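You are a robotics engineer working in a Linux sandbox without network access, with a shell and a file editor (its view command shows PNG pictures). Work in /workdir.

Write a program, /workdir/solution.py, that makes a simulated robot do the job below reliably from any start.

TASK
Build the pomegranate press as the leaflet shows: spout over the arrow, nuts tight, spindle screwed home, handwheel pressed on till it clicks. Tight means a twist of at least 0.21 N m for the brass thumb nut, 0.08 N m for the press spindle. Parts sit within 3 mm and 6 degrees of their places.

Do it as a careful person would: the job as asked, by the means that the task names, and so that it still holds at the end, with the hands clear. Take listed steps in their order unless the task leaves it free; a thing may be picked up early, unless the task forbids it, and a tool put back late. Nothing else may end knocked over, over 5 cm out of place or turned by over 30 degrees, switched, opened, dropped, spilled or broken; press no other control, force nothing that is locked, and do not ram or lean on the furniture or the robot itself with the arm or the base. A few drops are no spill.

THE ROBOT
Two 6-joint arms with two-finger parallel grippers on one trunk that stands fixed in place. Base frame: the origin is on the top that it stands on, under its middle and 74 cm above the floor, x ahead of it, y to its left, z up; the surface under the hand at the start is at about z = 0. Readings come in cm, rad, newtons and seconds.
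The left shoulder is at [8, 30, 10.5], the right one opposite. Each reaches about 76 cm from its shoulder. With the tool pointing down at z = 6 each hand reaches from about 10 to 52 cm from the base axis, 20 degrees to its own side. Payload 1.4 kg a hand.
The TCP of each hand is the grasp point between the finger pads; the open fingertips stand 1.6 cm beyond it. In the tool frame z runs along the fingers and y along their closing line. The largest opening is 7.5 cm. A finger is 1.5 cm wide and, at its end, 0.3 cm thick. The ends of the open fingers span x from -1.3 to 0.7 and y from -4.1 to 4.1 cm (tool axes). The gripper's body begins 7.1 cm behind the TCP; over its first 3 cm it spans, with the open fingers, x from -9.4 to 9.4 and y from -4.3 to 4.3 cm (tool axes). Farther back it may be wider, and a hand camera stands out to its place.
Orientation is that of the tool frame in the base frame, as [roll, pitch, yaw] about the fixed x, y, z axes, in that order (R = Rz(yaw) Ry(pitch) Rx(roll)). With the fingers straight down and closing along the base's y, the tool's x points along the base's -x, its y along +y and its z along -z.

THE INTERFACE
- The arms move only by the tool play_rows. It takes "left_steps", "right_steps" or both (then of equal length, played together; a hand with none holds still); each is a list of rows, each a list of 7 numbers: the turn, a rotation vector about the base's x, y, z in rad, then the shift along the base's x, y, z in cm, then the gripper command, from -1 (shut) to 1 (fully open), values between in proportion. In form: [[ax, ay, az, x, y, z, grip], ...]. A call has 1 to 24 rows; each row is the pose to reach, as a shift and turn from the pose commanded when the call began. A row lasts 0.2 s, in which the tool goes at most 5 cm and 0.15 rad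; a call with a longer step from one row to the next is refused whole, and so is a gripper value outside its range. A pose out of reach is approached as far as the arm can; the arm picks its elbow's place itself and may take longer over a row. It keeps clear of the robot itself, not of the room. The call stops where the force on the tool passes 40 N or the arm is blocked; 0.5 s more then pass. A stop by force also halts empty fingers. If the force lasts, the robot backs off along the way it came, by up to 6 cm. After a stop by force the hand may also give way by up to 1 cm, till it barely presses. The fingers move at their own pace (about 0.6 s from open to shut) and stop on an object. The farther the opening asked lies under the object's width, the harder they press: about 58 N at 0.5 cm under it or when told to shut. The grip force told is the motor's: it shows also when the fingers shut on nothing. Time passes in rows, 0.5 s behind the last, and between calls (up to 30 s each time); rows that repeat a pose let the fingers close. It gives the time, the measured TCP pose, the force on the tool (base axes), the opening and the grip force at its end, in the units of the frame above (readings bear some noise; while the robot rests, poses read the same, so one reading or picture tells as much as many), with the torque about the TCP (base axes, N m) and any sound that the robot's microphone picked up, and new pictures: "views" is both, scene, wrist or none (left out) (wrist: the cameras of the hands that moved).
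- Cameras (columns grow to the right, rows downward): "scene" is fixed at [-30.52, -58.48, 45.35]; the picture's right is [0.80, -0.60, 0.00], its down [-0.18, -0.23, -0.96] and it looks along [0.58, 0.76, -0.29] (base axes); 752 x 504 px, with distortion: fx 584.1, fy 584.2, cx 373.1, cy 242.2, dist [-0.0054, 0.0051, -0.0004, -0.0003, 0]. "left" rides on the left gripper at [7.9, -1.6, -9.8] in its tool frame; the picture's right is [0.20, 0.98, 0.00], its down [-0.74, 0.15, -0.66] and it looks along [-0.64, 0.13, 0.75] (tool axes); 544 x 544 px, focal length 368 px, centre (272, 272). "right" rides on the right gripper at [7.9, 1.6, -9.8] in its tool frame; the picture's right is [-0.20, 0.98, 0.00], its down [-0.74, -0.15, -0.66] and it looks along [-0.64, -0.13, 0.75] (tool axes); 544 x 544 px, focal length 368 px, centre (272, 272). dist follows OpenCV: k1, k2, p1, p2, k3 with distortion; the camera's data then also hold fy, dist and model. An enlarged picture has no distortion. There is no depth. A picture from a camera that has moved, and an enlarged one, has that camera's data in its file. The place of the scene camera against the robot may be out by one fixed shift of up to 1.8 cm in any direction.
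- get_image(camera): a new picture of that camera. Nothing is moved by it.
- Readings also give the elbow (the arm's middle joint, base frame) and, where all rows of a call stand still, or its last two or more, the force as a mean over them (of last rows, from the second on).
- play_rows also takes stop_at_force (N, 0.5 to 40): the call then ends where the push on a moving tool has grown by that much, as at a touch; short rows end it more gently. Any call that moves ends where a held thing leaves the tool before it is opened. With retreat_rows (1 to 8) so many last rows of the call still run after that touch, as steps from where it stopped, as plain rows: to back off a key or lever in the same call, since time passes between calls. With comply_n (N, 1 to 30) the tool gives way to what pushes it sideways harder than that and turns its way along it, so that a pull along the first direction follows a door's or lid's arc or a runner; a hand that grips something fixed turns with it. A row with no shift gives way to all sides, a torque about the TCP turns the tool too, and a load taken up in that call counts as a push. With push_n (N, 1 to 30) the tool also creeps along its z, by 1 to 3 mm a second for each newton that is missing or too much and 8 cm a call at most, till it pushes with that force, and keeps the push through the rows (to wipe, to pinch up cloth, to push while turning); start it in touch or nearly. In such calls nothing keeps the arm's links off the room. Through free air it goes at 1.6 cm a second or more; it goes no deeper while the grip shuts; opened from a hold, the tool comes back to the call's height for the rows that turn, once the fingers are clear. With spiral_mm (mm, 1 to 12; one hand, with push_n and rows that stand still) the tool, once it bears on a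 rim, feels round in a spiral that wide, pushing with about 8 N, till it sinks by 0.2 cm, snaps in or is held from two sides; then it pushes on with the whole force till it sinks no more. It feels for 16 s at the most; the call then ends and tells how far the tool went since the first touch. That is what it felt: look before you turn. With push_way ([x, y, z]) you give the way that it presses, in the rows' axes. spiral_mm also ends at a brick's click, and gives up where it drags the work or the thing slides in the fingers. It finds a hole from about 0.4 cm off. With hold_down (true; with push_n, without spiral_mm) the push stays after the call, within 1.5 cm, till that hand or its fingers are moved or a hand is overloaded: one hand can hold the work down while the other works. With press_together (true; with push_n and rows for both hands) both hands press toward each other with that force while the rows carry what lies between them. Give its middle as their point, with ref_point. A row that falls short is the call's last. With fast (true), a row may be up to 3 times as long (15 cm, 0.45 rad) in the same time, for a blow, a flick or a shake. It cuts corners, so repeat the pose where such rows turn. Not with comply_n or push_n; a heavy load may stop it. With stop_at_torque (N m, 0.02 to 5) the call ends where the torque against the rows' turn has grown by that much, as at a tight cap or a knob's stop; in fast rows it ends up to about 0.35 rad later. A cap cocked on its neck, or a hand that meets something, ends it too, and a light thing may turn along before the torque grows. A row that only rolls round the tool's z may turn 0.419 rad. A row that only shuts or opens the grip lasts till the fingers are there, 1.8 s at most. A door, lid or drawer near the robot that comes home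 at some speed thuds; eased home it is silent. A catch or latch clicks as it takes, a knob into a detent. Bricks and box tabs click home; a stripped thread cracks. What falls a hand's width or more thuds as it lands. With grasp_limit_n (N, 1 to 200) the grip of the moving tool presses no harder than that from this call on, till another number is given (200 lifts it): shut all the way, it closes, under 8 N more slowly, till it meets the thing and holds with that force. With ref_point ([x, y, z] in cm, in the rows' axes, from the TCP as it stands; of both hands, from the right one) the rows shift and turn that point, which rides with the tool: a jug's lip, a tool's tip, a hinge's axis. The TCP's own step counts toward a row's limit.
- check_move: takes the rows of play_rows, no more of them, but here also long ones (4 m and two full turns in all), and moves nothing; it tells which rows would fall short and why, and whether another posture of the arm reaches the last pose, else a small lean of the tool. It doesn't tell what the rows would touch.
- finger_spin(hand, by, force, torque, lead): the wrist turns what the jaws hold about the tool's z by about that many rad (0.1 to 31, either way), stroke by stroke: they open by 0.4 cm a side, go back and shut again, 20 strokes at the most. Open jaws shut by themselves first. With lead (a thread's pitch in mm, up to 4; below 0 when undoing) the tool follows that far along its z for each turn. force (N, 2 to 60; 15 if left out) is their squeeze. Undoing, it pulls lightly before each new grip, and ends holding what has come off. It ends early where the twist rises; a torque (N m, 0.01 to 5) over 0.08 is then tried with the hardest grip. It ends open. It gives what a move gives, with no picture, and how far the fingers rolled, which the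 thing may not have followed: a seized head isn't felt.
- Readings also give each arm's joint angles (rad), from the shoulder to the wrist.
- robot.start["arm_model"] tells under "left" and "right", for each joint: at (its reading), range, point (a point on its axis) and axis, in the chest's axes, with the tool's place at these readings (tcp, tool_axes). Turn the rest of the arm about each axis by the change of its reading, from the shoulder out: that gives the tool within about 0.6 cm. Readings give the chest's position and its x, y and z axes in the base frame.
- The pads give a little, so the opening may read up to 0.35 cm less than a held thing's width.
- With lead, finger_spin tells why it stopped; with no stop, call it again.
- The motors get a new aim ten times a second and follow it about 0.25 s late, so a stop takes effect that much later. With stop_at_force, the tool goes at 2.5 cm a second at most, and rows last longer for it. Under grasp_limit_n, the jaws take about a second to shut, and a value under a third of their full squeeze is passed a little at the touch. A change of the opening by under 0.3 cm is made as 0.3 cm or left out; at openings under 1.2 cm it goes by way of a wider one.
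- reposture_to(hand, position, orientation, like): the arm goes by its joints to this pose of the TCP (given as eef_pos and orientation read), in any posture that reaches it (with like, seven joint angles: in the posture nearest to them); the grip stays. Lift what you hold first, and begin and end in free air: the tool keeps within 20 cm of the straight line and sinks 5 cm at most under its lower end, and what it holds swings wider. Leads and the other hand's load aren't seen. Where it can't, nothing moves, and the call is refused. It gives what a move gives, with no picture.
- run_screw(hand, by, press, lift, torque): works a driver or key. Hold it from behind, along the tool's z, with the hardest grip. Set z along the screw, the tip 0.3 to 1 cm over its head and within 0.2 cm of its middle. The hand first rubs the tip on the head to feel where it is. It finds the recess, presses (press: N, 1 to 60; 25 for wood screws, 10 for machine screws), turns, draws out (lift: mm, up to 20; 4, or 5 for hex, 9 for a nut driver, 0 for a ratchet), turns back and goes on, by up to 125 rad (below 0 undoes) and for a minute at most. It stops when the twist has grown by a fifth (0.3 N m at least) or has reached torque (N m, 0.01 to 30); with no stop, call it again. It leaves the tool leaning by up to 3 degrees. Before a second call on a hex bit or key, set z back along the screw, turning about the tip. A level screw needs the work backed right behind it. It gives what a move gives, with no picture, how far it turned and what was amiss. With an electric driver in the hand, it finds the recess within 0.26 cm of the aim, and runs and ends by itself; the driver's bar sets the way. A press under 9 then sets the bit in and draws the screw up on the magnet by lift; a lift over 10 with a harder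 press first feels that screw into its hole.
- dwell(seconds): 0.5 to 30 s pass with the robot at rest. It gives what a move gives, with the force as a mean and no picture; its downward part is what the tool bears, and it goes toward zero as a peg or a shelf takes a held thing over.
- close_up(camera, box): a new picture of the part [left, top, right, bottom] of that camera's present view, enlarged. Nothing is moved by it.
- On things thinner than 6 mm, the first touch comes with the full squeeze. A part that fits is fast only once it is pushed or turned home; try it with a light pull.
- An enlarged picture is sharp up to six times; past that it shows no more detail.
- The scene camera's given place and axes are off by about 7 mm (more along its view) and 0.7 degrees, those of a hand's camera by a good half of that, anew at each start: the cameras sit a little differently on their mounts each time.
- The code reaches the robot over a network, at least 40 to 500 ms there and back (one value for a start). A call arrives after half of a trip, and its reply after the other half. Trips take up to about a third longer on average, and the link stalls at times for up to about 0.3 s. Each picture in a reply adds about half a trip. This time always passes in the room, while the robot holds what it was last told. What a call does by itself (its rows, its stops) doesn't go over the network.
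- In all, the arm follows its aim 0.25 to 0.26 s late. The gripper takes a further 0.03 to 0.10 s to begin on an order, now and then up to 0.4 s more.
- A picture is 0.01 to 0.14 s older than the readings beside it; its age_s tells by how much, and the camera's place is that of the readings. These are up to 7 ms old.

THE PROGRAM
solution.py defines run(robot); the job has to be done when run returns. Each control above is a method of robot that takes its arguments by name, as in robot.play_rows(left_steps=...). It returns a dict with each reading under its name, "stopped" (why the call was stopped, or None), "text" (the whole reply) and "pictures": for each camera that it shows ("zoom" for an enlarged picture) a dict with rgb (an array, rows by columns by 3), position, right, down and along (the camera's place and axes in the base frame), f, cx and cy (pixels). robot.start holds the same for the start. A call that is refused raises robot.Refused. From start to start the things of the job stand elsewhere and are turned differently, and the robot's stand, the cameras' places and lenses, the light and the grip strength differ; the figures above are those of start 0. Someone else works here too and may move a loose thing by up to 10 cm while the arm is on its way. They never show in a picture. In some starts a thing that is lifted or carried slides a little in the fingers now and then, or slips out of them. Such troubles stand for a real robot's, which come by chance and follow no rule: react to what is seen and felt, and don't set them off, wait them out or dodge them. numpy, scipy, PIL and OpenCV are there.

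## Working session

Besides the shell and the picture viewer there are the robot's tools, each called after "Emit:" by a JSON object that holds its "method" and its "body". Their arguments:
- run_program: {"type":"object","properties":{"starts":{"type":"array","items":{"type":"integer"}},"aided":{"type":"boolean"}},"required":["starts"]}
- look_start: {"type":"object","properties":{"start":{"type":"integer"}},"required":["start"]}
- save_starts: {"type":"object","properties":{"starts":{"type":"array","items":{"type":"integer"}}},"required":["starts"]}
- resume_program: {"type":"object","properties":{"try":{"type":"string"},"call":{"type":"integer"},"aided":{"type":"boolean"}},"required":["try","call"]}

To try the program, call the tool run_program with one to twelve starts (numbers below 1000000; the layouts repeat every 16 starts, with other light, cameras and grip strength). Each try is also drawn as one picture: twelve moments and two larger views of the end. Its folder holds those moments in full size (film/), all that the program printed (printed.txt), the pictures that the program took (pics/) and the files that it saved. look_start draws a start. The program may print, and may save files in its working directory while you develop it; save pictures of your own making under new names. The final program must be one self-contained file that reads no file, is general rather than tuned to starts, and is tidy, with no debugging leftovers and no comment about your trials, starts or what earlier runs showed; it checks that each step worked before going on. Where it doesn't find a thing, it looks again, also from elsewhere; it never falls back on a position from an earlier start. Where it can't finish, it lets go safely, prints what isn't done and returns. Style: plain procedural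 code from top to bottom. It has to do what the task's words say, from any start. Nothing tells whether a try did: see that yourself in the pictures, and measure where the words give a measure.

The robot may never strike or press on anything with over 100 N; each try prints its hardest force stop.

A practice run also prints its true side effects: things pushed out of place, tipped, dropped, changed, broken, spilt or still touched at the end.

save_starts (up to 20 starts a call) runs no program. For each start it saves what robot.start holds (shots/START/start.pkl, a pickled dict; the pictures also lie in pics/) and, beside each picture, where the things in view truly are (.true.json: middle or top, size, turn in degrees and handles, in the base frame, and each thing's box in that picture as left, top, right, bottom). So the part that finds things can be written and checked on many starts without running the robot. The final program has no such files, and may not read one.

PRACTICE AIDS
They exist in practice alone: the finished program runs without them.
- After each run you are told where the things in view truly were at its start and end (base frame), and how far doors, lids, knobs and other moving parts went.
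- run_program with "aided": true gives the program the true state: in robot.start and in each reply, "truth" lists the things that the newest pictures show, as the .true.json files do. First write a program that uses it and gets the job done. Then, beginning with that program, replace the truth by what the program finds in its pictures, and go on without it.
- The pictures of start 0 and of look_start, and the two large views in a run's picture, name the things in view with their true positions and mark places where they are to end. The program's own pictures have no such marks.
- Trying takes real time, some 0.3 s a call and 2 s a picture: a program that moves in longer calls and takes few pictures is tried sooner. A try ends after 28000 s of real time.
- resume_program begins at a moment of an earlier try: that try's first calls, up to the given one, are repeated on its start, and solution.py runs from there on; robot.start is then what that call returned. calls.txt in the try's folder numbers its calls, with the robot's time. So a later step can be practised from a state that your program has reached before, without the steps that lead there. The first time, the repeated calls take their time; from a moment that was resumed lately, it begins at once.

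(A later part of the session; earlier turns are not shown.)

```bash
cd /workdir; N() { grep -vE "settle|fits|DUMP|SAYS stop|SAYS every" runs/027_start$1/notes.txt | awk -F: -v a=$2 -v b=$3 '$1>=a && $1<=b' | cut -c1-${4:-170}; }; echo == 66; N 66 622 640; N 66 985 1060 | grep -v "line up"; echo == 73;  N 73 530 552; N 73 1262 1380 | grep -v "line up"
```

```text
== 66
622: sink 0 [-0.03  0.06  0.  ] [-0.06 -0.   -0.04] T[29.9, -1.1, 18.1] y-27.0 t1 F[-1.8, -3.8, -2.8] M[0.04, -0.03, -0.04] w2.16
625: RESULT washer [ 0.08 -1.51 -0.  ] [-0.08  0.08  0.14] T[29.9, -1.2, 17.8] y-26.0 t0 
625: plan nut 0 2.08 1.15 grasp [0.   0.7  0.   0.26 0.   1.92] False
628: TROUBLE the nut is not where it was T[47.7, -17.4, 1.0] y-179.0 t0 
635: detect nut 0.91 [49.92  4.27 -0.07]
635: plan nut 0 2.15 1.36 grasp [0.   0.7  0.   0.26 0.   1.92] False
987: sink 0.10 [-0.23 -1.75 -0.  ] [ 0.32 -0.04  0.85]  F[4.0, 3.7, 2.5] M[-0.13, 0.07, 0.05] w2.69
988: SAYS the right tool went since the first touch [0.04, 0.04, -0.04]
989: spiral [-0.85 -9.8   0.  ] [ 1.41 -0.16  0.14]  F[0.0, 2.1, 0.1] M[-0.22, 0.1, -0.03] w2.69
1002: sink 0.10 [-0.09 -0.7   0.  ] [0.25 0.04 0.22]  F[0.2, 1.9, 1.2] M[-0.02, 0.01, -0.03] w2.69
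1003: sink 0.30 [-0.16 -0.63  0.  ] [0.28 0.22 0.14]  F[0.2, 0.2, 1.7] M[-0.17, 0.0, 0.04] w2.69
1004: sink 0 [-0.18 -0.63  0.  ] [0.27 0.09 0.12]  F[-0.3, 2.2, -4.0] M[0.03, -0.07, -0.02] w2.69
1007: RESULT spindle [-0.84  0.1  -0.  ] [ 0.29  0.04 -0.01]  T[30.0, 7.9, 16.8] y90.0 t0
1007: turning 0 [ 0.   -1.05  0.   -0.53  0.    5.28] 5.00
1016: before grip [-0.   -0.    0.    0.13  0.03  0.07]
1023: stroke 2132.70 15.89 room 65.00 -60.00 turned 124.25 False  F[-5.7, -0.1, 0.2] M[-0.06, -0.08, 0.02] w2.74
1029: stroke 2151.60 15.83 room 65.00 -60.00 turned 124.93 False  F[-6.2, -0.9, 0.4] M[0.0, -0.17, 0.05] w2.74
1035: TROUBLE the spindle is not to be seen between the fingers  
1039: turning 0 [ 0.   -0.87  0.   -0.51  0.    5.37] 5.00
1050: before grip [ 0.    0.    0.   -0.11 -0.08 -0.08]
1057: stroke 2209.40 15.73 room 65.00 -60.00 turned 124.54 False  F[-5.5, 1.0, -0.5] M[0.05, 0.0, 0.11] w2.74
== 73
530: feel 0.35 [ 0.77 -1.24  0.  ] [0.21 0.16 0.86] T[30.1, 7.8, 12.7] y-126.0 t2
531: sink 0.50 [ 1.54 -1.78 -0.  ] [0.4  0.22 0.73] T[30.2, 7.6, 12.6] y-126.0 t3 F[3.1, -0.1, 10.9] M[-0.02, 0.02, 0.01] w1.59
535: line up [-0.14 -0.08 -0.  ] [-0.03  0.04 -0.05] T[30.1, 8.0, 13.6] y-126.0 t0
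536: sink 0.10 [ 0.56 -0.36  0.  ] [0.05 0.09 0.2 ] T[30.1, 7.9, 12.8] y-126.0 t1 F[5.0, -1.5, 2.4] M[0.04, 0.0, -0.01] w1.59
537: sink 0.30 [ 1.61 -1.42  0.  ] [0.27 0.39 0.78] T[30.3, 7.6, 12.6] y-126.0 t3 F[1.8, 1.2, 7.3] M[0.02, 0.01, 0.01] w1.59
539: feel 0.50 [ 0.43 -1.05 -0.  ] [0.27 0.2  0.94] T[30.1, 7.7, 12.7] y-127.0 t1
540: sink 0.50 [ 1.26 -1.76 -0.  ] [0.3  0.22 0.74] T[30.1, 7.6, 12.6] y-127.0 t3 F[1.8, 0.8, 9.0] M[0.04, 0.02, -0.01] w1.59
545: line up [-0.08 -0.19 -0.  ] [-0.02  0.06 -0.05] T[30.1, 7.9, 13.6] y-126.0 t0
546: sink 0.10 [ 0.31 -0.32 -0.  ] [0.08 0.1  0.22] T[30.1, 7.8, 12.8] y-126.0 t1 F[4.7, -1.9, 2.6] M[0.02, -0.02, 0.02] w1.59
547: sink 0.30 [ 2.32 -1.12 -0.  ] [0.29 0.32 0.75] T[30.2, 7.6, 12.6] y-127.0 t3 F[1.6, 0.1, 6.0] M[0.02, 0.0, -0.01] w1.59
549: feel 0.50 [ 0.63 -1.02 -0.  ] [0.19 0.17 0.87] T[30.1, 7.7, 12.7] y-126.0 t2
550: sink 0.50 [ 1.57 -1.45 -0.  ] [0.29 0.21 0.69] T[30.1, 7.6, 12.6] y-127.0 t3 F[2.8, 1.9, 9.9] M[-0.01, 0.02, -0.01] w1.59
550: TROUBLE the hoop does not go into its place T[30.1, 7.6, 12.6] y-127.0 t3 
1264: STOP play_rows stopped in row 3 (left hand): the torque grew by the amount asked; the commanded pose is now the measured one
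1264: stroke 2359.00 14.86 room 70.00 -65.00 turned 1.25 stopped in row 3 (left hand): the torque grew by the amount asked; the commanded pose is now the measured one  F[
1270: STOP play_rows stopped in row 3 (left hand): the torque grew by the amount asked; the commanded pose is now the measured one
1270: stroke 2365.30 14.86 room 70.00 -65.00 turned 1.29 stopped in row 3 (left hand): the torque grew by the amount asked; the commanded pose is now the measured one  F[
1275: RESULT spindle [ 1.53  0.24 -0.  ] [-0.1   0.11 -0.  ]  T[30.0, 7.9, 16.8] y-90.0 t0
1275: plan wheel 0 2.49 1.05 grasp [0.   0.7  0.   0.47 0.   2.46] False
1290: before grip [-0.01 -0.01 -0.01 -0.82  0.01  0.78]
1292: TROUBLE the fingers have not got the wheel  
1299: detect wheel 0.95 [61.4  43.37 -0.08]
1299: plan wheel 0 2.65 1.26 grasp [0.   0.7  0.   0.47 0.   2.46] False
1320: before grip [-0.01 -0.01 -0.01 -0.72  0.04  0.82]
1322: TROUBLE the fingers have not got the wheel  
1325: detect wheel 0.96 [62.73 45.36 -0.09]
1327: plan wheel 0 3.67 1.36 grasp [ 0.   -0.7   0.   -0.62  0.    2.34] False
1336: before grip [-0.   -0.    0.   -0.03 -0.07 -0.07]
1339: in hand [-0.   -0.    0.    0.05 -0.   -0.12] 2.25
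1350: sink 0.10 [-0.15 -1.18 -0.  ] [-0.02 -0.02  0.58]  F[0.0, -1.8, 5.7] M[0.1, 0.08, 0.02] w2.25
1351: STOP play_rows stopped in row 2 (left hand): it sank and bears again, or is held from two sides; the commanded pose is now the measured one
1351: SAYS the left tool went since the first touch [-0.13, 0.0, -0.54]
1352: spiral [ 1.84 -3.14  0.  ] [-0.05 -0.13  0.19]  F[0.2, 0.0, 0.3] M[0.06, 0.04, 0.07] w2.25
1353: sink 0.30 [-0.14 -0.55 -0.  ] [-0.01 -0.07  0.01]  F[-3.6, 1.2, -0.5] M[0.01, -0.1, 0.06] w2.25
1354: sink 0 [-0.14  0.13 -0.  ] [-0.03 -0.01  0.02]  F[-2.6, 1.6, -3.7] M[0.0, 0.0, 0.03] w2.25
1357: RESULT wheel [ 0.91 -0.69 -0.  ] [-0.03  0.03 -0.05]  
1370: before grip [ 0.    0.   -0.01  0.03 -0.02 -0.07]
1372: push 10 F[-1.3, 1.4, 12.1] M[0.19, 0.24, 0.03] w2.26
1373: push 16 F[-4.9, 3.3, 16.3] M[0.19, 0.28, -0.01] w2.26
1374: SAYS heard snap
1374: push 21 F[-6.8, 4.9, 22.1] M[0.4, 0.09, 0.06] w2.26
1379: RESULT wheel [ 0.84 -0.6   0.  ] [-0.03  0.01  0.01]  
```

```bash
cd /workdir && wc -l src/* && cat src/5_motion.py
```

```text
   292 src/1_geometry.py
   134 src/2_parts.py
   117 src/3_state.py
   368 src/4_vision.py
   282 src/5_motion.py
   131 src/6_survey.py
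   579 src/7_handling.py
   213 src/8_assembly.py
  2116 total


# ---------------------------------------------------------------- keeping clear

# Balls that fill the arm: link, centre, radius.
ARM_BALLS = np.array([[0, 0, 0, 5, 4.6], [0, 0, 0, 13, 4.0], [0, 0, 0, 20, 3.6], [1, 0, 2, 0, 5.2], [1, 0, -2, 0, 5.2],
                      [1, 6, 0, 6, 4.2], [1, 12, 0, 6, 3.4], [1, 18, 0, 6, 3.4], [2, 0, 0, 0, 4.4], [2, 0, 0, -4.5, 4.4],
                      [2, 5.2, 0, -7.4, 3.6]])
ROBOT_BODY = [disc(5.5, 0, 80)] + [disc(5.5, 0, 11, at=shift(6, 30 * sign)) for sign in SIDES.values()]
PARKED = np.array([-0.5, -0.55, 1.5, 1.25, np.pi / 2, 0])       # where an arm waits while the other one works


def arm_balls(side, joints, opening, load=None):
    """Centres and radii of balls that fill the arm, the hand and its load (kind, pose in the hand)."""
    frames, balls = links(side, joints + ARMS[side]["offsets"]), hand_balls(side, round(opening, 1))
    if load:
        lining = KINDS[load[0]]["balls"]
        balls = np.vstack([balls, np.c_[carry(load[1], lining[:, :3]), lining[:, 3]]])
    centres = [carry(frames[int(ball[0])], ball[None, 1:4]) for ball in ARM_BALLS]
    centres.append(carry(frames[-1] @ twist(ARMS[side]["wobble"]), balls[:, :3]))
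    return np.concatenate(centres, -2), np.r_[ARM_BALLS[:, 4], balls[:, 3]]


def load_of(side):
    thing = ARMS[side]["load"]
    return thing and (thing["kind"], thing["pose"])


def gaps_to(solids, pose, centres, radii):
    """The least gap from each set of balls to a model; exact up to 3 cm."""
    gaps = np.full(len(centres), 3.0)
    pieces = [piece for piece in solids if piece["solid"]]
    reach = max([0] + [norm(piece["middle"]) + piece["radius"] for piece in pieces]) + 3 + radii
    rows, balls = np.nonzero(np.square(centres - pose[:3, 3]).sum(-1) < reach ** 2)
    for piece in pieces if len(rows) else ():
        points = carry(inv(pose @ piece["at"]), centres[rows, balls])
        near = (np.abs(points[:, :2]) - piece["half"]).max(1) < 3 + radii[balls]
        np.minimum.at(gaps, rows[near], slab_distance(piece, points[near]) - radii[balls[near]])
    return gaps


def clearance(side, joints, opening, load=None, ignore=()):
    """The least gap from the arm to the table, the things and the robot, for each row of joint readings."""
    centres, radii = arm_balls(side, np.reshape(joints, (-1, 6)), opening, load)
    hand, big = slice(len(ARM_BALLS), None), radii > 1.3
    gaps = [(centres[..., 2] - radii).min(1)]
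    gaps += [(norm(centres[:, hand] - centres[:, k, None], axis=2) - radii[hand]).min(1) - radii[k] for k in range(3)]
    gaps += [gaps_to([piece], np.eye(4), centres[:, hand], radii[hand]) for piece in WORLD["keep_out"]]
    gaps += [gaps_to(solids, pose, centres[:, 1:], radii[1:]) for solids, pose in obstacles(ignore)]
    parked = np.array([frame[:3, 3] for frame in links(other_side(side), PARKED)])
    gaps.append((norm(centres[:, big, None] - parked, axis=3) - radii[big, None]).min((1, 2)) - 15)
    return np.min(gaps, 0).clip(max=3)


def other_side(side):
    return "right" if side == "left" else "left"


def well_clear(side, joints, terminals, care):
    """Which postures are high and clear enough; less is asked near and straight above the terminals (tool pose, gap).

    care is the share of the usual gap that is asked for.
    """
    tools, gap, height = tool_at(side, joints), 2.0, 13.0
    for tool, its_gap in terminals:
        aside = norm(tools[:, :2, 3] - tool[:2, 3], axis=1)
        gap = np.minimum(gap, min(1.5, its_gap - 0.25) + 0.08 * aside + 0.7 * norm((tools - tool)[:, :3, :3], axis=(1, 2)))
        height = np.minimum(height, tool[2, 3] - 1 + 0.5 * aside)
    return ((tools[:, 2, 3] > height) & (joint_room(inverse(side, forward(side, joints))) > -0.016)
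            & (clearance(side, joints, ARMS[side]["opening"], load_of(side)) > np.minimum(gap, care * gap)))


def leg_is_free(side, begin, end, terminals, care):
    rough = arm_balls(side, np.linspace(begin, end, 6), ARMS[side]["opening"], load_of(side))[0]
    path = np.linspace(begin, end, int(norm(np.diff(rough, axis=0), axis=2).max(1).sum() / 1.2) + 3)
    return well_clear(side, path[2::4], terminals, care).all() and well_clear(side, path, terminals, care).all()


def route(side, goal):
    """Joint waypoints from here to the goal, on a random road map; None if there is no way."""
    ends, random = np.array([ARMS[side]["joints"], goal]), WORLD["random"]
    tools = tool_at(side, ends)
    terminals = list(zip(tools, clearance(side, ends, ARMS[side]["opening"], load_of(side))))
    if leg_is_free(side, *ends, terminals, 1):
        return ends
    moves = [(0, 0, z) for z in (2, 4, 7, 11, 15)] + [(way * np.cos(angle), way * np.sin(angle), z) for way, z in (
        (4, 2), (7, 7), (11, 5)) for angle in np.arange(12) * np.pi / 6]
    exits = joints_for(side, shift(*np.transpose(moves))[:, None] @ tools).reshape(-1, 6)
    for count, care in ((200, 1), (500, 1), (600, 0.85), (600, 0.7), (600, 0.6), (600, 0.5)):
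        nodes = ends[0] + random.uniform(-0.3, 1.3, (count, 1)).clip(0, 1) * (ends[1] - ends[0])
        nodes += random.uniform(0.2, 1, (count, 1)) * random.normal([0, -0.25, -0.35, 0, 0, 0], [0.3, 0.25, 0.25, 0.2, 0.25, 0.4], (count, 6))
        nodes[:, 3] = nodes[:, 3].clip(max=JOINT_HIGH[3] - 0.05)
        nodes = np.vstack([nodes, exits])
        nodes = nodes[joint_room(nodes) > 0.03]
        nodes = np.vstack([ends, nodes[well_clear(side, nodes, terminals, care)]])
        cost, checked = norm((nodes[:, None] - nodes) * [1.5, 1.5, 1.2, 0.8, 0.6, 0.4], axis=2) ** 1.15 + 0.25, set()
        for _ in range(count // 2):
            before, chain = dijkstra(cost, indices=0, return_predecessors=True)[1], [1]
            while chain[0] > 0:
                chain.insert(0, before[chain[0]])
            if chain[0] < 0:
                break
            for a, b in zip(chain, chain[1:]):
                if (a, b) not in checked and not leg_is_free(side, nodes[a], nodes[b], terminals, care):
                    near_a, near_b = cost[a] < 0.5, cost[b] < 0.5
                    near_a[a] = near_b[b] = True
                    cost *= 1 + 0.25 * (np.outer(near_a, near_b) | np.outer(near_b, near_a)) * (cost > 0.5)
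                    cost[a, b] = cost[b, a] = 0
                    break
                checked.add((a, b))
            else:
                note("route care", care) if care < 1 else None  #DBG
                return nodes[chain]
    return None


# ---------------------------------------------------------------- moving

def take_readings(reply):
    WORLD["heard"] += str(reply.get("heard", ""))
    for side, arm in ARMS.items():
        joints = inverse(side, read_pose(reply, side))
        arm["joints"] = joints if joint_room(joints) > -0.5 else np.delete(reply[side + "_joint angles"], 2)
        arm["opening"] = max(reply[side + "_gripper_width"], 0.0)
    return reply


def play(side, path, grip=None, **options):
    """Plays joint readings as rows.  The aim leads each joint by its sag and by the slack that its friction leaves."""
    arm, last, aims = ARMS[side], ARMS[side]["joints"], [ARMS[side]["command"]]
    arm["grip"] = arm["grip"] if grip is None else float(np.clip(grip, 0, 7.5))
    for joints in path:
        arm["way"], last = (arm["way"] + (joints - last) / (0.11 * DEG)).clip(-1, 1), joints
        start, step = aims[-1], untwist(inv(aims[-1]) @ forward(side, joints + arm["lead"][:, 0] + arm["lead"][:, 1] * arm["way"]))
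        count = int(max(norm(step[:3]) / 0.148, norm(step[3:]) / 4.8)) + 1
        aims += [start @ twist(step * (k + 1) / count) for k in range(count)]
    for first in range(1, len(aims), 24):
        reply = send_rows(side, aims[first:first + 24], **options)
        if reply["stopped"]:
            break
    return reply


def rows_to(side, aims):
    arm = ARMS[side]
    return [[*untwist(aim @ inv(arm["command"]))[:3].tolist(), *(aim - arm["command"])[:3, 3].tolist(), arm["grip"] / 3.75 - 1]
            for aim in aims]


def send_rows(side, aims, **options):
    arm = ARMS[side]
    reply = take_readings(WORLD["robot"].play_rows(**{side + "_steps": rows_to(side, aims)}, **options))
    reply["stopped"] = reply["stopped"] or "out of reach" in reply["text"] or "push_n" in options
    arm["command"] = forward(side, arm["joints"]) if reply["stopped"] else aims[-1]
    arm["astray"] = arm["astray"] or bool(reply["stopped"])
    return reply


def set_grip(side, opening, **options):
    """Moves the fingers alone; returns the opening that they end at."""
    ARMS[side]["grip"] = float(np.clip(opening, 0, 7.5))
    send_rows(side, [ARMS[side]["command"]] * 3, **options)
    return ARMS[side]["opening"]


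def resync(side):
    """After a stop the commanded pose is unknown; an absolute move on the spot makes it known again."""
    arm = ARMS[side]
    aim = forward(side, arm["joints"] + arm["lead"][:, 0])
    take_readings(WORLD["robot"].reposture_to(
        hand=side, position=aim[:3, 3].tolist(), orientation=Rotation.from_matrix(aim[:3, :3]).as_euler("xyz").tolist(),
        like=np.insert(arm["joints"], 2, 0).tolist()))
    arm.update(command=aim, astray=False)


def paced(side, path, pace):
    """Rows along a fine joint path, at most pace cm apart, easing in and out."""
    steps = untwist(inv(forward(side, path[:-1])) @ forward(side, path[1:]))
    effort = np.max([norm(steps[:, :3], axis=1) / 0.135, norm(steps[:, 3:], axis=1) / pace,
                     np.abs(np.diff(path, axis=0)).max(1) / 0.17], 0)
    effort = np.r_[0, np.cumsum(effort + 1e-9)]
    count = int(effort[-1]) + 1 + min(3, int(effort[-1] * 1.5))
    speed = np.minimum(np.minimum(np.arange(count) + 1, (np.arange(count)[::-1] + 0.6) * 0.8), 2.0)
    marks = np.cumsum(speed) / speed.sum() * effort[-1]
    return np.transpose([np.interp(marks, effort, joint) for joint in path.T])


def learn_lead(side, start, goal):
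    """Learns each joint's sag and slack from where a move through free air has ended."""
    arm, rates = ARMS[side], np.c_[np.ones(6), ARMS[side]["way"]]
    arm["lead_cov"] += np.diag([0.35 * DEG, 0.08 * DEG]) ** 2 * (min(norm(goal - start), 1) + 0.01)
    shared = np.einsum("jab,jb->ja", arm["lead_cov"], rates)
    gain = shared / ((shared * rates).sum(1, keepdims=True) + (0.12 * DEG) ** 2)
    arm["lead"] = (arm["lead"] + gain * (goal - arm["joints"]).clip(-DEG, DEG)[:, None]).clip([-3 * DEG, 0], [3 * DEG, DEG])
    arm["lead_cov"] -= gain[:, :, None] * shared[:, None]


def straight(side, tool):
    """The joint readings along the straight way to a pose."""
    start = tool_at(side)
    step = untwist(inv(start) @ tool)
    path = joints_for(side, start @ np.array([twist(step * part) for part in np.linspace(0, 1, 13)]))
    path[0] = ARMS[side]["joints"]
    if joint_room(path[1:]).min() < -0.03:
        raise Trouble("a straight move is out of reach")
    return path


def glide(side, tool, pace=1.2, touch=False, grip=None):
    """Moves the tool straight to a pose; touch says that it may meet something."""
    path = straight(side, tool)
    if play(side, paced(side, path, pace), grip)["stopped"] and not touch:
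        raise Trouble("the arm was stopped on its way")
    if not touch:
        learn_lead(side, path[0], path[-1])


def settle(side, tool, within, pace=1.2, point=(0, 0, 0)):
    """Moves to a pose in free air and corrects till the point (tool frame) is that near."""
    for _ in range(4):
        miss = tool_at(side) - tool
        note("  settle", (miss @ [*point, 1])[:3], norm(miss[:3, :3]) / DEG / 1.41, *ARMS[side]["lead"].T / DEG)  #DBG
        if norm((miss @ [*point, 1])[:3] * [1, 1, 0.6]) < within and norm(miss[:3, :3]) < 1.2 * DEG:
            break
        glide(side, tool, pace)


def travel(side, goal, grip=None):
    """Goes to these joint readings by a free way; the fingers narrow at its start or widen at its end."""
    arm = ARMS[side]
    if goal is not PARKED:
        park(other_side(side))
    if arm["astray"]:
        resync(side)
    if grip is not None and grip < arm["grip"] - 0.3:
        set_grip(side, grip)
    waypoints = route(side, goal)
    if waypoints is None:
        raise Trouble("the arm finds no free way")
    rows = np.vstack([paced(side, np.linspace(a, b, 15), 4.0) for a, b in zip(waypoints, waypoints[1:])])
    if play(side, rows)["stopped"]:
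        raise Trouble("the arm was stopped on its way")
    learn_lead(side, waypoints[0], goal)
    if grip is not None and abs(grip - arm["grip"]) > 0.3:
        set_grip(side, grip)


def park(side):
    if norm(ARMS[side]["joints"] - PARKED) > 0.1:
        travel(side, PARKED)


def pointing(x, y, z, yaw=0.0, pitch=0.0):
    """A tool pose: fingers down, turned by yaw, their tips leaning away from the camera by pitch."""
    return shift(x, y, z) @ turn(2, yaw * DEG) @ turn(1, -pitch * DEG) @ DOWN


def views_of(side, place, distance, slant, avoid):
    """Costs and postures of the best views that show a place above the fingers, from about this far and slant,
    and not from the direction avoid."""
    tilt, around, roll = WORLD["random"].uniform(0, [60 * DEG, 2 * np.pi, 2 * np.pi], (20000, 3)).T
    aside, lower, farther = WORLD["random"].normal(0, 1.2, (3, 20000))
    sights = shift(*place) @ turn(2, around) @ turn(1, tilt) @ shift(z=distance * np.exp(0.16 * farther))
    joints = joints_for(side, sights @ DOWN @ turn(2, roll) @ turn(0, 0.06 * lower - 0.35) @ turn(1, 0.12 * aside) @ inv(MOUNT[side]))
    cost = (aside ** 2 + lower ** 2 + farther ** 2 + np.square((tilt / DEG - slant) / 15)
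            + 8 * np.exp(-np.square(norm(sights[:, :3, 2] - avoid, axis=1) / 0.35))
            + 0.6 * norm(joints - ARMS[side]["joints"], axis=1) + 1.5 * (norm(ARMS[side]["joints"] - PARKED) < 0.1))
    best = np.flatnonzero((joint_room(joints) > 0.05) & (cost < 18))
    best = best[tool_at(side, joints[best])[:, 2, 3] > 7]
    best = best[np.argsort(cost[best])[:700]]
    best = best[clearance(side, joints[best], 7.5, load_of(side)) > 2] if len(best) else best
    return [(cost[index], side, joints[index]) for index in best[:4]]


def look_at(place, distance, slant=0.0, avoid=np.zeros(3)):
    """Brings a hand's camera to where it sees a place well; gives that hand, or None if there is no such view."""
    for _, side, joints in sorted((view for side in SIDES for view in views_of(side, place, distance, slant, avoid)),
                                  key=lambda view: view[0]):
        if route(side, joints) is not None:
            travel(side, joints, None if ARMS[side]["load"] else 7.5)
            return side
    return None
```

```bash
cd /workdir && cat src/7_handling.py | head -330
```

```text
# ---------------------------------------------------------------- planning a move

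PLAY = 0.28     # the least gap between an open finger and the part


def grasp_costs(side, thing, pose, grasps, rise):
    """What it costs to hold a thing at this pose, for each grasp and each turn that leaves the thing alike.

    The cost is infinite where the hand cannot come straight down there from rise above.
    """
    kind, (widths, costs) = KINDS[thing["kind"]], np.transpose([grasp[1:] for grasp in grasps])
    tools = pose @ kind["alike"] @ np.array([grasp[0] for grasp in grasps])[:, None]
    joints = joints_for(side, shift(z=np.array([0, 1.5, rise / 2 + 0.75, rise]))[:, None, None] @ tools)
    room = joint_room(joints).min(0)
    least = -0.15 if thing["hand"] or thing["kind"] == "washer" else 0.12
    gaps = np.where(room > (0 if thing["hand"] else 0.054), 3.0, least)
    for width in set(widths):
        for level in joints:
            open_ = (gaps > least) & (widths == width)[:, None]
            if open_.any():
                gaps[open_] = np.minimum(gaps[open_], clearance(side, level[open_], width + 2 * PLAY, None, [thing]))
                if not thing["hand"]:
                    own = gaps_to(kind["solids"], pose, *arm_balls(side, level[open_], width + 2 * PLAY))
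                    gaps[open_] = np.minimum(gaps[open_], own + 3 * own.clip(0))
    reach = norm(pose[:2, 3] - [6, 30 * SIDES[side]])
    costs = costs[:, None] + 0.25 / (gaps + 0.1).clip(0.03) + 0.05 / room.clip(0.01) + 0.3 * (reach / 45) ** 2
    costs = np.where(gaps > least, costs, np.inf)
    if thing["kind"] == "stave" and rise > 3.5:         # if need be, it passes low between its neighbours
        costs = np.minimum(costs, grasp_costs(side, thing, pose, grasps, 3.5) + 4)
    if rise > 1.5 and pose is thing["pose"] and not np.isfinite(costs).any():
        costs = grasp_costs(side, thing, pose, grasps, 1.5) + 4
    return costs


def goal_costs(side, thing, goal, grasps):
    """As grasp_costs, for a thing's place in the press."""
    fitting = FITTINGS[thing["kind"]]
    costs = grasp_costs(side, thing, goal @ shift(z=fitting["drop"]), grasps, fitting["rise"])
    if fitting["guided"]:           # the camera tells the aim best when it looks from above
        costs += 3 * (1 - unit((np.array([grasp[0] for grasp in grasps]) @ MOUNT[side])[:, None, :3, 3])[..., 2]) ** 2
    for lean in (-20, -12, 12, 20) if thing["kind"] == "bar" else ():      # its holes let it go on leaning
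        costs = np.minimum(costs, grasp_costs(side, thing, goal @ turn(0, lean * DEG), grasps, fitting["rise"]) + abs(lean) / 5)
    return costs


def reach_to(pose):
    """How far a pose is from the nearer shoulder."""
    return min(norm(pose[:2, 3] - [6, 30 * sign]) for sign in SIDES.values())


def free_spots(thing):
    """Roomy spots of the table among the kit's parts: near the thing, before each arm and between the arms."""
    spots = np.array(round_the_base(range(-32, 35, 2), range(-16, 19, 2))) + [0, 0, 1]
    size = np.array([KINDS[thing["kind"]]["radius"] + 2])
    room = np.min([gaps_to(solids, at, spots[:, None], size) for solids, at in obstacles([thing])], 0)
    room += np.min([norm(spots[:, :2] - [6, 30 * sign], axis=1) - 22 for sign in SIDES.values()], 0).clip(max=0)
    wishes = (pose_of(thing)[:2, 3], pose_of(thing)[:2, 3] - [16, 0], (34, 30), (34, 0), (34, -30))
    return spots[np.unique([np.argmax(room - 0.2 * norm(spots[:, :2] - wish, axis=1)) for wish in wishes])]


def stopovers(thing):
    """Poses in which a thing could be put down."""
    kind, poses = KINDS[thing["kind"]], []
    rests = [rest for rest in kind["rests"][thing["kind"] == "spindle":] if thing["kind"] != "plunger" or rest[2, 2] > 0.9]
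    for place in free_spots(thing):
        for rest in rests:
            yaws = 1 if kind["folds"] > 4 and abs(rest[2, 2]) > 0.9 else 8 // min(kind["folds"], 2) * (1 + (kind["folds"] > 4))
            for yaw in np.arange(yaws) * 45 * DEG:
                pose = shift(*place[:2]) @ turn(2, yaw) @ shift(*-carry(rest, kind["middle"][None])[0, :2]) @ rest
                centres = carry(pose, kind["balls"][None, :, :3])
                if min(gaps_to(solids, at, centres, kind["balls"][:, 3]) for solids, at in obstacles([thing])) > 0.6:
                    poses.append(pose)
    return poses


def taking_costs(thing):
    """The costs of taking a thing where it lies, for each hand; they are higher near tool poses that have failed."""
    grasps, costs = GRASPS[thing["kind"]], []
    tools = thing["pose"] @ KINDS[thing["kind"]]["alike"] @ np.array([grasp[0] for grasp in grasps])[:, None]
    for side, arm in ARMS.items():
        costs.append(grasp_costs(side, thing, thing["pose"], grasps, FITTINGS[thing["kind"]]["lift"]))
        for tool, weight in arm["shunned"]:
            costs[-1] += weight * np.exp(-np.square((tools - tool) * [1, 1, 1, 0.25]).sum((-1, -2)) / 0.15)
    return np.array(costs)


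def guard_refuses(side, tool):
    """Whether the robot would keep the hand from a tool pose close to its shoulder."""
    arm, out = ARMS[side], tool[:3, 3] * [1, 1, 0] - [6, 30 * SIDES[side], 0]
    if norm(out) > 20:
        return False
    aim = forward(side, joints_for(side, tool) + arm["lead"][:, 0])
    rows = rows_to(side, [shift(*2 * unit(out) + [0, 0, 12]) @ aim, shift(*-0.3 * unit(out)) @ aim])
    answer = WORLD["robot"].check_move(**{side + "_steps": rows})["text"]
    note("guard", answer[:150])  #DBG
    return "row 2: the arm would meet" in answer or "no clear posture" in answer


def giving_costs(thing, goal):
    return np.array([goal_costs(side, thing, goal, GRASPS[thing["kind"]]).min(1) for side in SIDES])


def plan(thing, goal, patience=12):
    """Chooses the hand, the grasp and the thing's turn for it, and a stopover if one grasp won't do.

    Without a goal the thing is only to be put aside.
    """
    grasps, rise, taking = GRASPS[thing["kind"]], FITTINGS[thing["kind"]]["lift"], taking_costs(thing)
    if not np.isfinite(taking).any():
        raise Trouble("the hand cannot get at the " + thing["kind"])
    options = [(np.full(taking.shape, np.inf), None)]
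    if goal is not None:
        giving = giving_costs(thing, goal)
        options = [(taking + giving[..., None], None)]
    if goal is None or options[0][0].min() > taking.min() + giving.min() + 3:
        for stop in stopovers(thing):
            there = np.array([grasp_costs(side, thing, stop, grasps, rise).min(1) for side in SIDES])
            options.append((taking + there[..., None] + ((reach_to(stop) / 42) ** 4 if goal is None else (there + giving).min()), stop))
    costs, stop = min(options, key=lambda option: option[0].min())
    if not np.isfinite(costs).any():
        raise Trouble("no grasp takes the " + thing["kind"] + " to its place")
    side, grasp, alike = np.unravel_index(np.argmin(costs), costs.shape)
    note("plan", thing["kind"], side, costs.min(), taking.min(), "grasp", untwist(grasps[grasp][0] @ DOWN), stop is not None and stop[:3, 3])  #DBG
    side, grasp, alike = list(SIDES)[side], grasps[grasp], KINDS[thing["kind"]]["alike"][alike]
    if patience and guard_refuses(side, thing["pose"] @ alike @ grasp[0]):
        ARMS[side]["shunned"].append((thing["pose"] @ alike @ grasp[0], 20))
        return plan(thing, goal, patience - 1)
    return side, grasp, alike, stop


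def plan_grasp(thing):
    """The hand, the grasp and the thing's turn for it that suit best to hold it where it is."""
    costs = taking_costs(thing)
    if not np.isfinite(costs).any():
        raise Trouble("the hand cannot get at the " + thing["kind"])
    side, grasp, alike = np.unravel_index(np.argmin(costs), costs.shape)
    return list(SIDES)[side], GRASPS[thing["kind"]][grasp], KINDS[thing["kind"]]["alike"][alike]


def handiest(kind, goal):
    """Of the loose things of a kind, the one that is easiest to bring to the goal."""
    things = [thing for thing in THINGS if thing["kind"] == kind and not thing["placed"]]
    if not things:
        raise Trouble("the " + kind + " is not to be found")
    if len(things) == 1:
        return things[0]
    giving = giving_costs(things[0], goal)[..., None]
    takings = [taking_costs(thing) if not thing["lost"] else np.inf * giving for thing in things]
    return things[np.argmin([min((taking + giving).min(), taking.min() + 50) for taking in takings])]


def filling_order(kind, anchor, places):
    """Sorts places so that the hand gets at each: the one that is easiest among all the others comes last."""
    thing, places, order = dict(kind=kind, hand=None, pose=None), list(places), []
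    while places:
        costs = []
        for place in places:
            WORLD["keep_out"] = [piece for other in places if other is not place
                                 for piece in moved_by(KINDS[kind]["solids"], anchor["pose"] @ other)]
            costs.append(giving_costs(thing, anchor["pose"] @ place).min())
        note("order", np.array(costs))  #DBG
        order.insert(0, places.pop(np.argmin(costs)))
    WORLD["keep_out"] = []
    return order


def headroom(side, tool, opening, load, least):
    """The lowest height over a tool pose, from least on, at which hand and load are well clear."""
    heights = np.arange(least, least + 12, 0.5)
    joints = joints_for(side, shift(z=heights) @ tool)
    count = max(1, np.argmin(np.r_[joint_room(joints) > 0.03, False]))
    gaps = clearance(side, np.nan_to_num(joints[:count]), opening, load)
    count = np.argmin(np.r_[gaps > min(gaps[0], 0.3) - 0.15, False])
    return heights[np.argmax(gaps[:count].clip(max=1.6) - 0.05 * heights[:count])]


def widest_opening(side, thing, tool, width, most):
    """The widest opening, with a play of at most so much, that leaves the fingers room on their other side too."""
    joints = joints_for(side, shift(z=np.array([0, 1.0, 2.5])) @ tool)
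    joints, kind = joints[joint_room(joints) > -0.1], KINDS[thing["kind"]]

    def room(play):
        own = gaps_to(kind["solids"], pose_of(thing) if not thing["hand"] else tool @ thing["pose"],
                      *arm_balls(side, joints, width + 2 * play))
        return np.minimum(own, clearance(side, joints, width + 2 * play, None, [thing])).min(initial=3) + 0.2 * play

    return width + 2 * max(np.arange(0.2, most + 0.01, 0.05), key=room)


# ---------------------------------------------------------------- taking and giving

def relabel(thing, alike):
    """Describes a thing by another of its frames that leave it alike."""
    tie(thing, thing["pose"] @ alike, adjoint(inv(alike)) @ own_rates(thing["first"]), thing["hand"])


def slip(thing, scale):
    """Covariance of a held thing's sliding and turning between the pads."""
    rates = adjoint(inv(thing["pose"])) * np.array([0, 2 * DEG, 0, 0.1, 0, 0.1]) * scale
    return rates @ rates.T


def square_up(thing, kept):
    """The pads keep a held thing square between them: only a share of its skew is kept."""
    keep, frame = np.array([kept, 1, kept, 1, kept, 1]), adjoint(inv(thing["pose"]))
    pose = twist(untwist(thing["pose"] @ thing["grasp"]) * keep) @ inv(thing["grasp"])
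    tie(thing, pose, frame * keep @ inv(frame) @ own_rates(thing["first"]), thing["hand"])
    loosen(thing, frame * (1 - keep ** 2) * np.repeat([0.6 * DEG, 0.025], 3) ** 2 @ frame.T)


def has_load(side):
    """Whether the hand still holds a thing; one that has slipped out counts as lost."""
    arm, thing = ARMS[side], ARMS[side]["load"]
    if thing and arm["opening"] < thing["width"] - min(0.6, 0.75 * thing["width"]):
        arm["load"] = None
        thing.update(pose=pose_of(thing), hand=None, lost=True)
    return arm["load"] is not None


def watch_load(side):
    """Takes a picture and follows the held thing, even if it has slid; raises if the fingers are empty."""
    thing = ARMS[side]["load"]
    if not has_load(side):
        raise Trouble("the " + thing["kind"] + " has slipped out of the fingers")
    square_up(thing, 0.6)
    shot = observe(side, thing, slip(thing, 0.25))
    return shot["there"] or fit_thing(shot, thing, slip(thing, 5))


def come_down_on(side, thing, grasp, alike):
    """Brings the open fingers round a thing, correcting by pictures."""
    relabel(thing, alike)
    offset, width, _ = grasp
    ARMS[side]["shunned"].append((thing["pose"] @ offset, 1.5))
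    opening = widest_opening(side, thing, thing["pose"] @ offset, width, 1.0)
    height = headroom(side, thing["pose"] @ offset, opening, None, 3.0)
    travel(side, joints_for(side, leaned(side, shift(z=height) @ thing["pose"] @ offset)), opening)
    if not observe(side, thing, spread_of(thing["pose"], 0.3, 3, 0.2, 0.02))["there"]:
        thing["doubt"] = True
        raise Trouble("the " + thing["kind"] + " is not where it was")
    for height in [lower for lower in (4.0, 2.0) if lower < height - 0.9]:
        settle(side, leaned(side, shift(z=height) @ thing["pose"] @ offset), 0.2)
        observe(side, thing)
    settle(side, leaned(side, shift(z=height - 0.3) @ thing["pose"] @ offset), 0.1)
    settle(side, thing["pose"] @ offset, 0.12, 0.7)
    observe(side, thing)
    settle(side, thing["pose"] @ offset, 0.12, 0.7)
    note("before grip", untwist(inv(tool_at(side)) @ thing["pose"] @ offset))  #DBG


def pick(side, thing, grasp, alike):
    """Grips a thing and lifts it."""
    offset, width, _ = grasp
    come_down_on(side, thing, grasp, alike)
    grip(side, thing, grasp)
    glide(side, leaned(side, shift(z=2.2) @ tool_at(side)), 0.6, touch=True)
    fade_wobble(side, 0.8)
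    ARMS[side]["lead_cov"][:, 0, 0] += (0.3 * DEG) ** 2
    watch_load(side)
    note("in hand", untwist(thing["pose"] @ offset), ARMS[side]["opening"])  #DBG
    glide(side, leaned(side, shift(z=headroom(side, tool_at(side), width, load_of(side), 0.5)) @ tool_at(side)))


def grip(side, thing, grasp):
    """Shuts the fingers on a thing, which may nudge it and its neighbours."""
    offset, width, _ = grasp
    frame = inv(tool_at(side)) @ thing["pose"]
    rates = own_rates(thing["first"]) - adjoint(inv(frame)) @ hand_rates(side, ARMS[side]["joints"])
    if not width - min(0.6, 0.75 * width) < set_grip(side, 0) < width + 0.5:
        set_grip(side, width + 2 * PLAY)
        thing["doubt"] = True
        raise Trouble("the fingers have not got the " + thing["kind"])
    for other in THINGS:
        if not other["placed"] and not other["fixed"] and other["kind"] != "base" and norm(other["pose"] - thing["pose"], axis=0)[3] < 15:
            loosen(other, spread_of(other["pose"], 0.2, 0.5, 0.05, 0.01))
    tie(thing, frame, rates, side)
    thing.update(grasp=offset, width=width)
    square_up(thing, 0)
    loosen(thing, slip(thing, 0.6))
    ARMS[side]["load"] = thing


def release(side, anchor, offset):
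    """Opens the fingers over a thing's place and lifts the hand clear."""
    thing = ARMS[side]["load"]
    opening = widest_opening(side, thing, tool_at(side), thing["width"], 0.7)
    set_grip(side, opening)
    ARMS[side]["load"] = None
    tie(thing, anchor["pose"] @ offset, adjoint(inv(offset)) @ own_rates(anchor["first"]))
    loosen(thing, spread_of(thing["pose"], 2, 3, 0.15, 0.15))
    lift_clear(side)


def leaned(side, pose, hold=np.eye(4)):
    """A pose, leaned by as little as brings it within the wrist's reach; hold carries it to the tool."""
    poses = pose @ np.array([turn(axis, sign * lean * DEG) for lean in np.arange(0, 20, 0.5) for axis in (0, 1) for sign in (1, -1)])
    return poses[np.argmax(joint_room(joints_for(side, poses @ hold)).clip(max=0.022))]


def tool_for(side, pose):
    """The tool pose that brings the held thing to a pose, or leans it there."""
    hold = inv(ARMS[side]["load"]["pose"])
    return leaned(side, pose, hold) @ hold


def lift_clear(side):
    """Lifts the hand straight up till it is clear of what it has been at."""
    height = headroom(side, tool_at(side), ARMS[side]["opening"], load_of(side), 2.0)
    glide(side, leaned(side, shift(z=height) @ tool_at(side)), 0.9, touch=True)


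def error_of(thing, goal):
    """The thing's twist from its goal, in the goal's frame."""
    errors = untwist(inv(goal) @ pose_of(thing) @ KINDS[thing["kind"]]["alike"])
    error = errors[np.argmin(norm(errors[:, :3], axis=1))]
    return error * [1, 1, KINDS[thing["kind"]]["folds"] != ROUND, 1, 1, 1]


def is_aside(thing, goal):
    """Whether a held thing has slid off to the side of its goal."""
    return norm(error_of(thing, goal)[3:5]) > 0.5


def line_up(side, anchor, offset, within):
    """Brings the held thing to a pose against the anchor, looking and correcting till it is that near."""
    thing = ARMS[side]["load"]
    for _ in range(3):
        settle(side, tool_for(side, anchor["pose"] @ offset), within, 0.8, thing["pose"][:3, 3])
```

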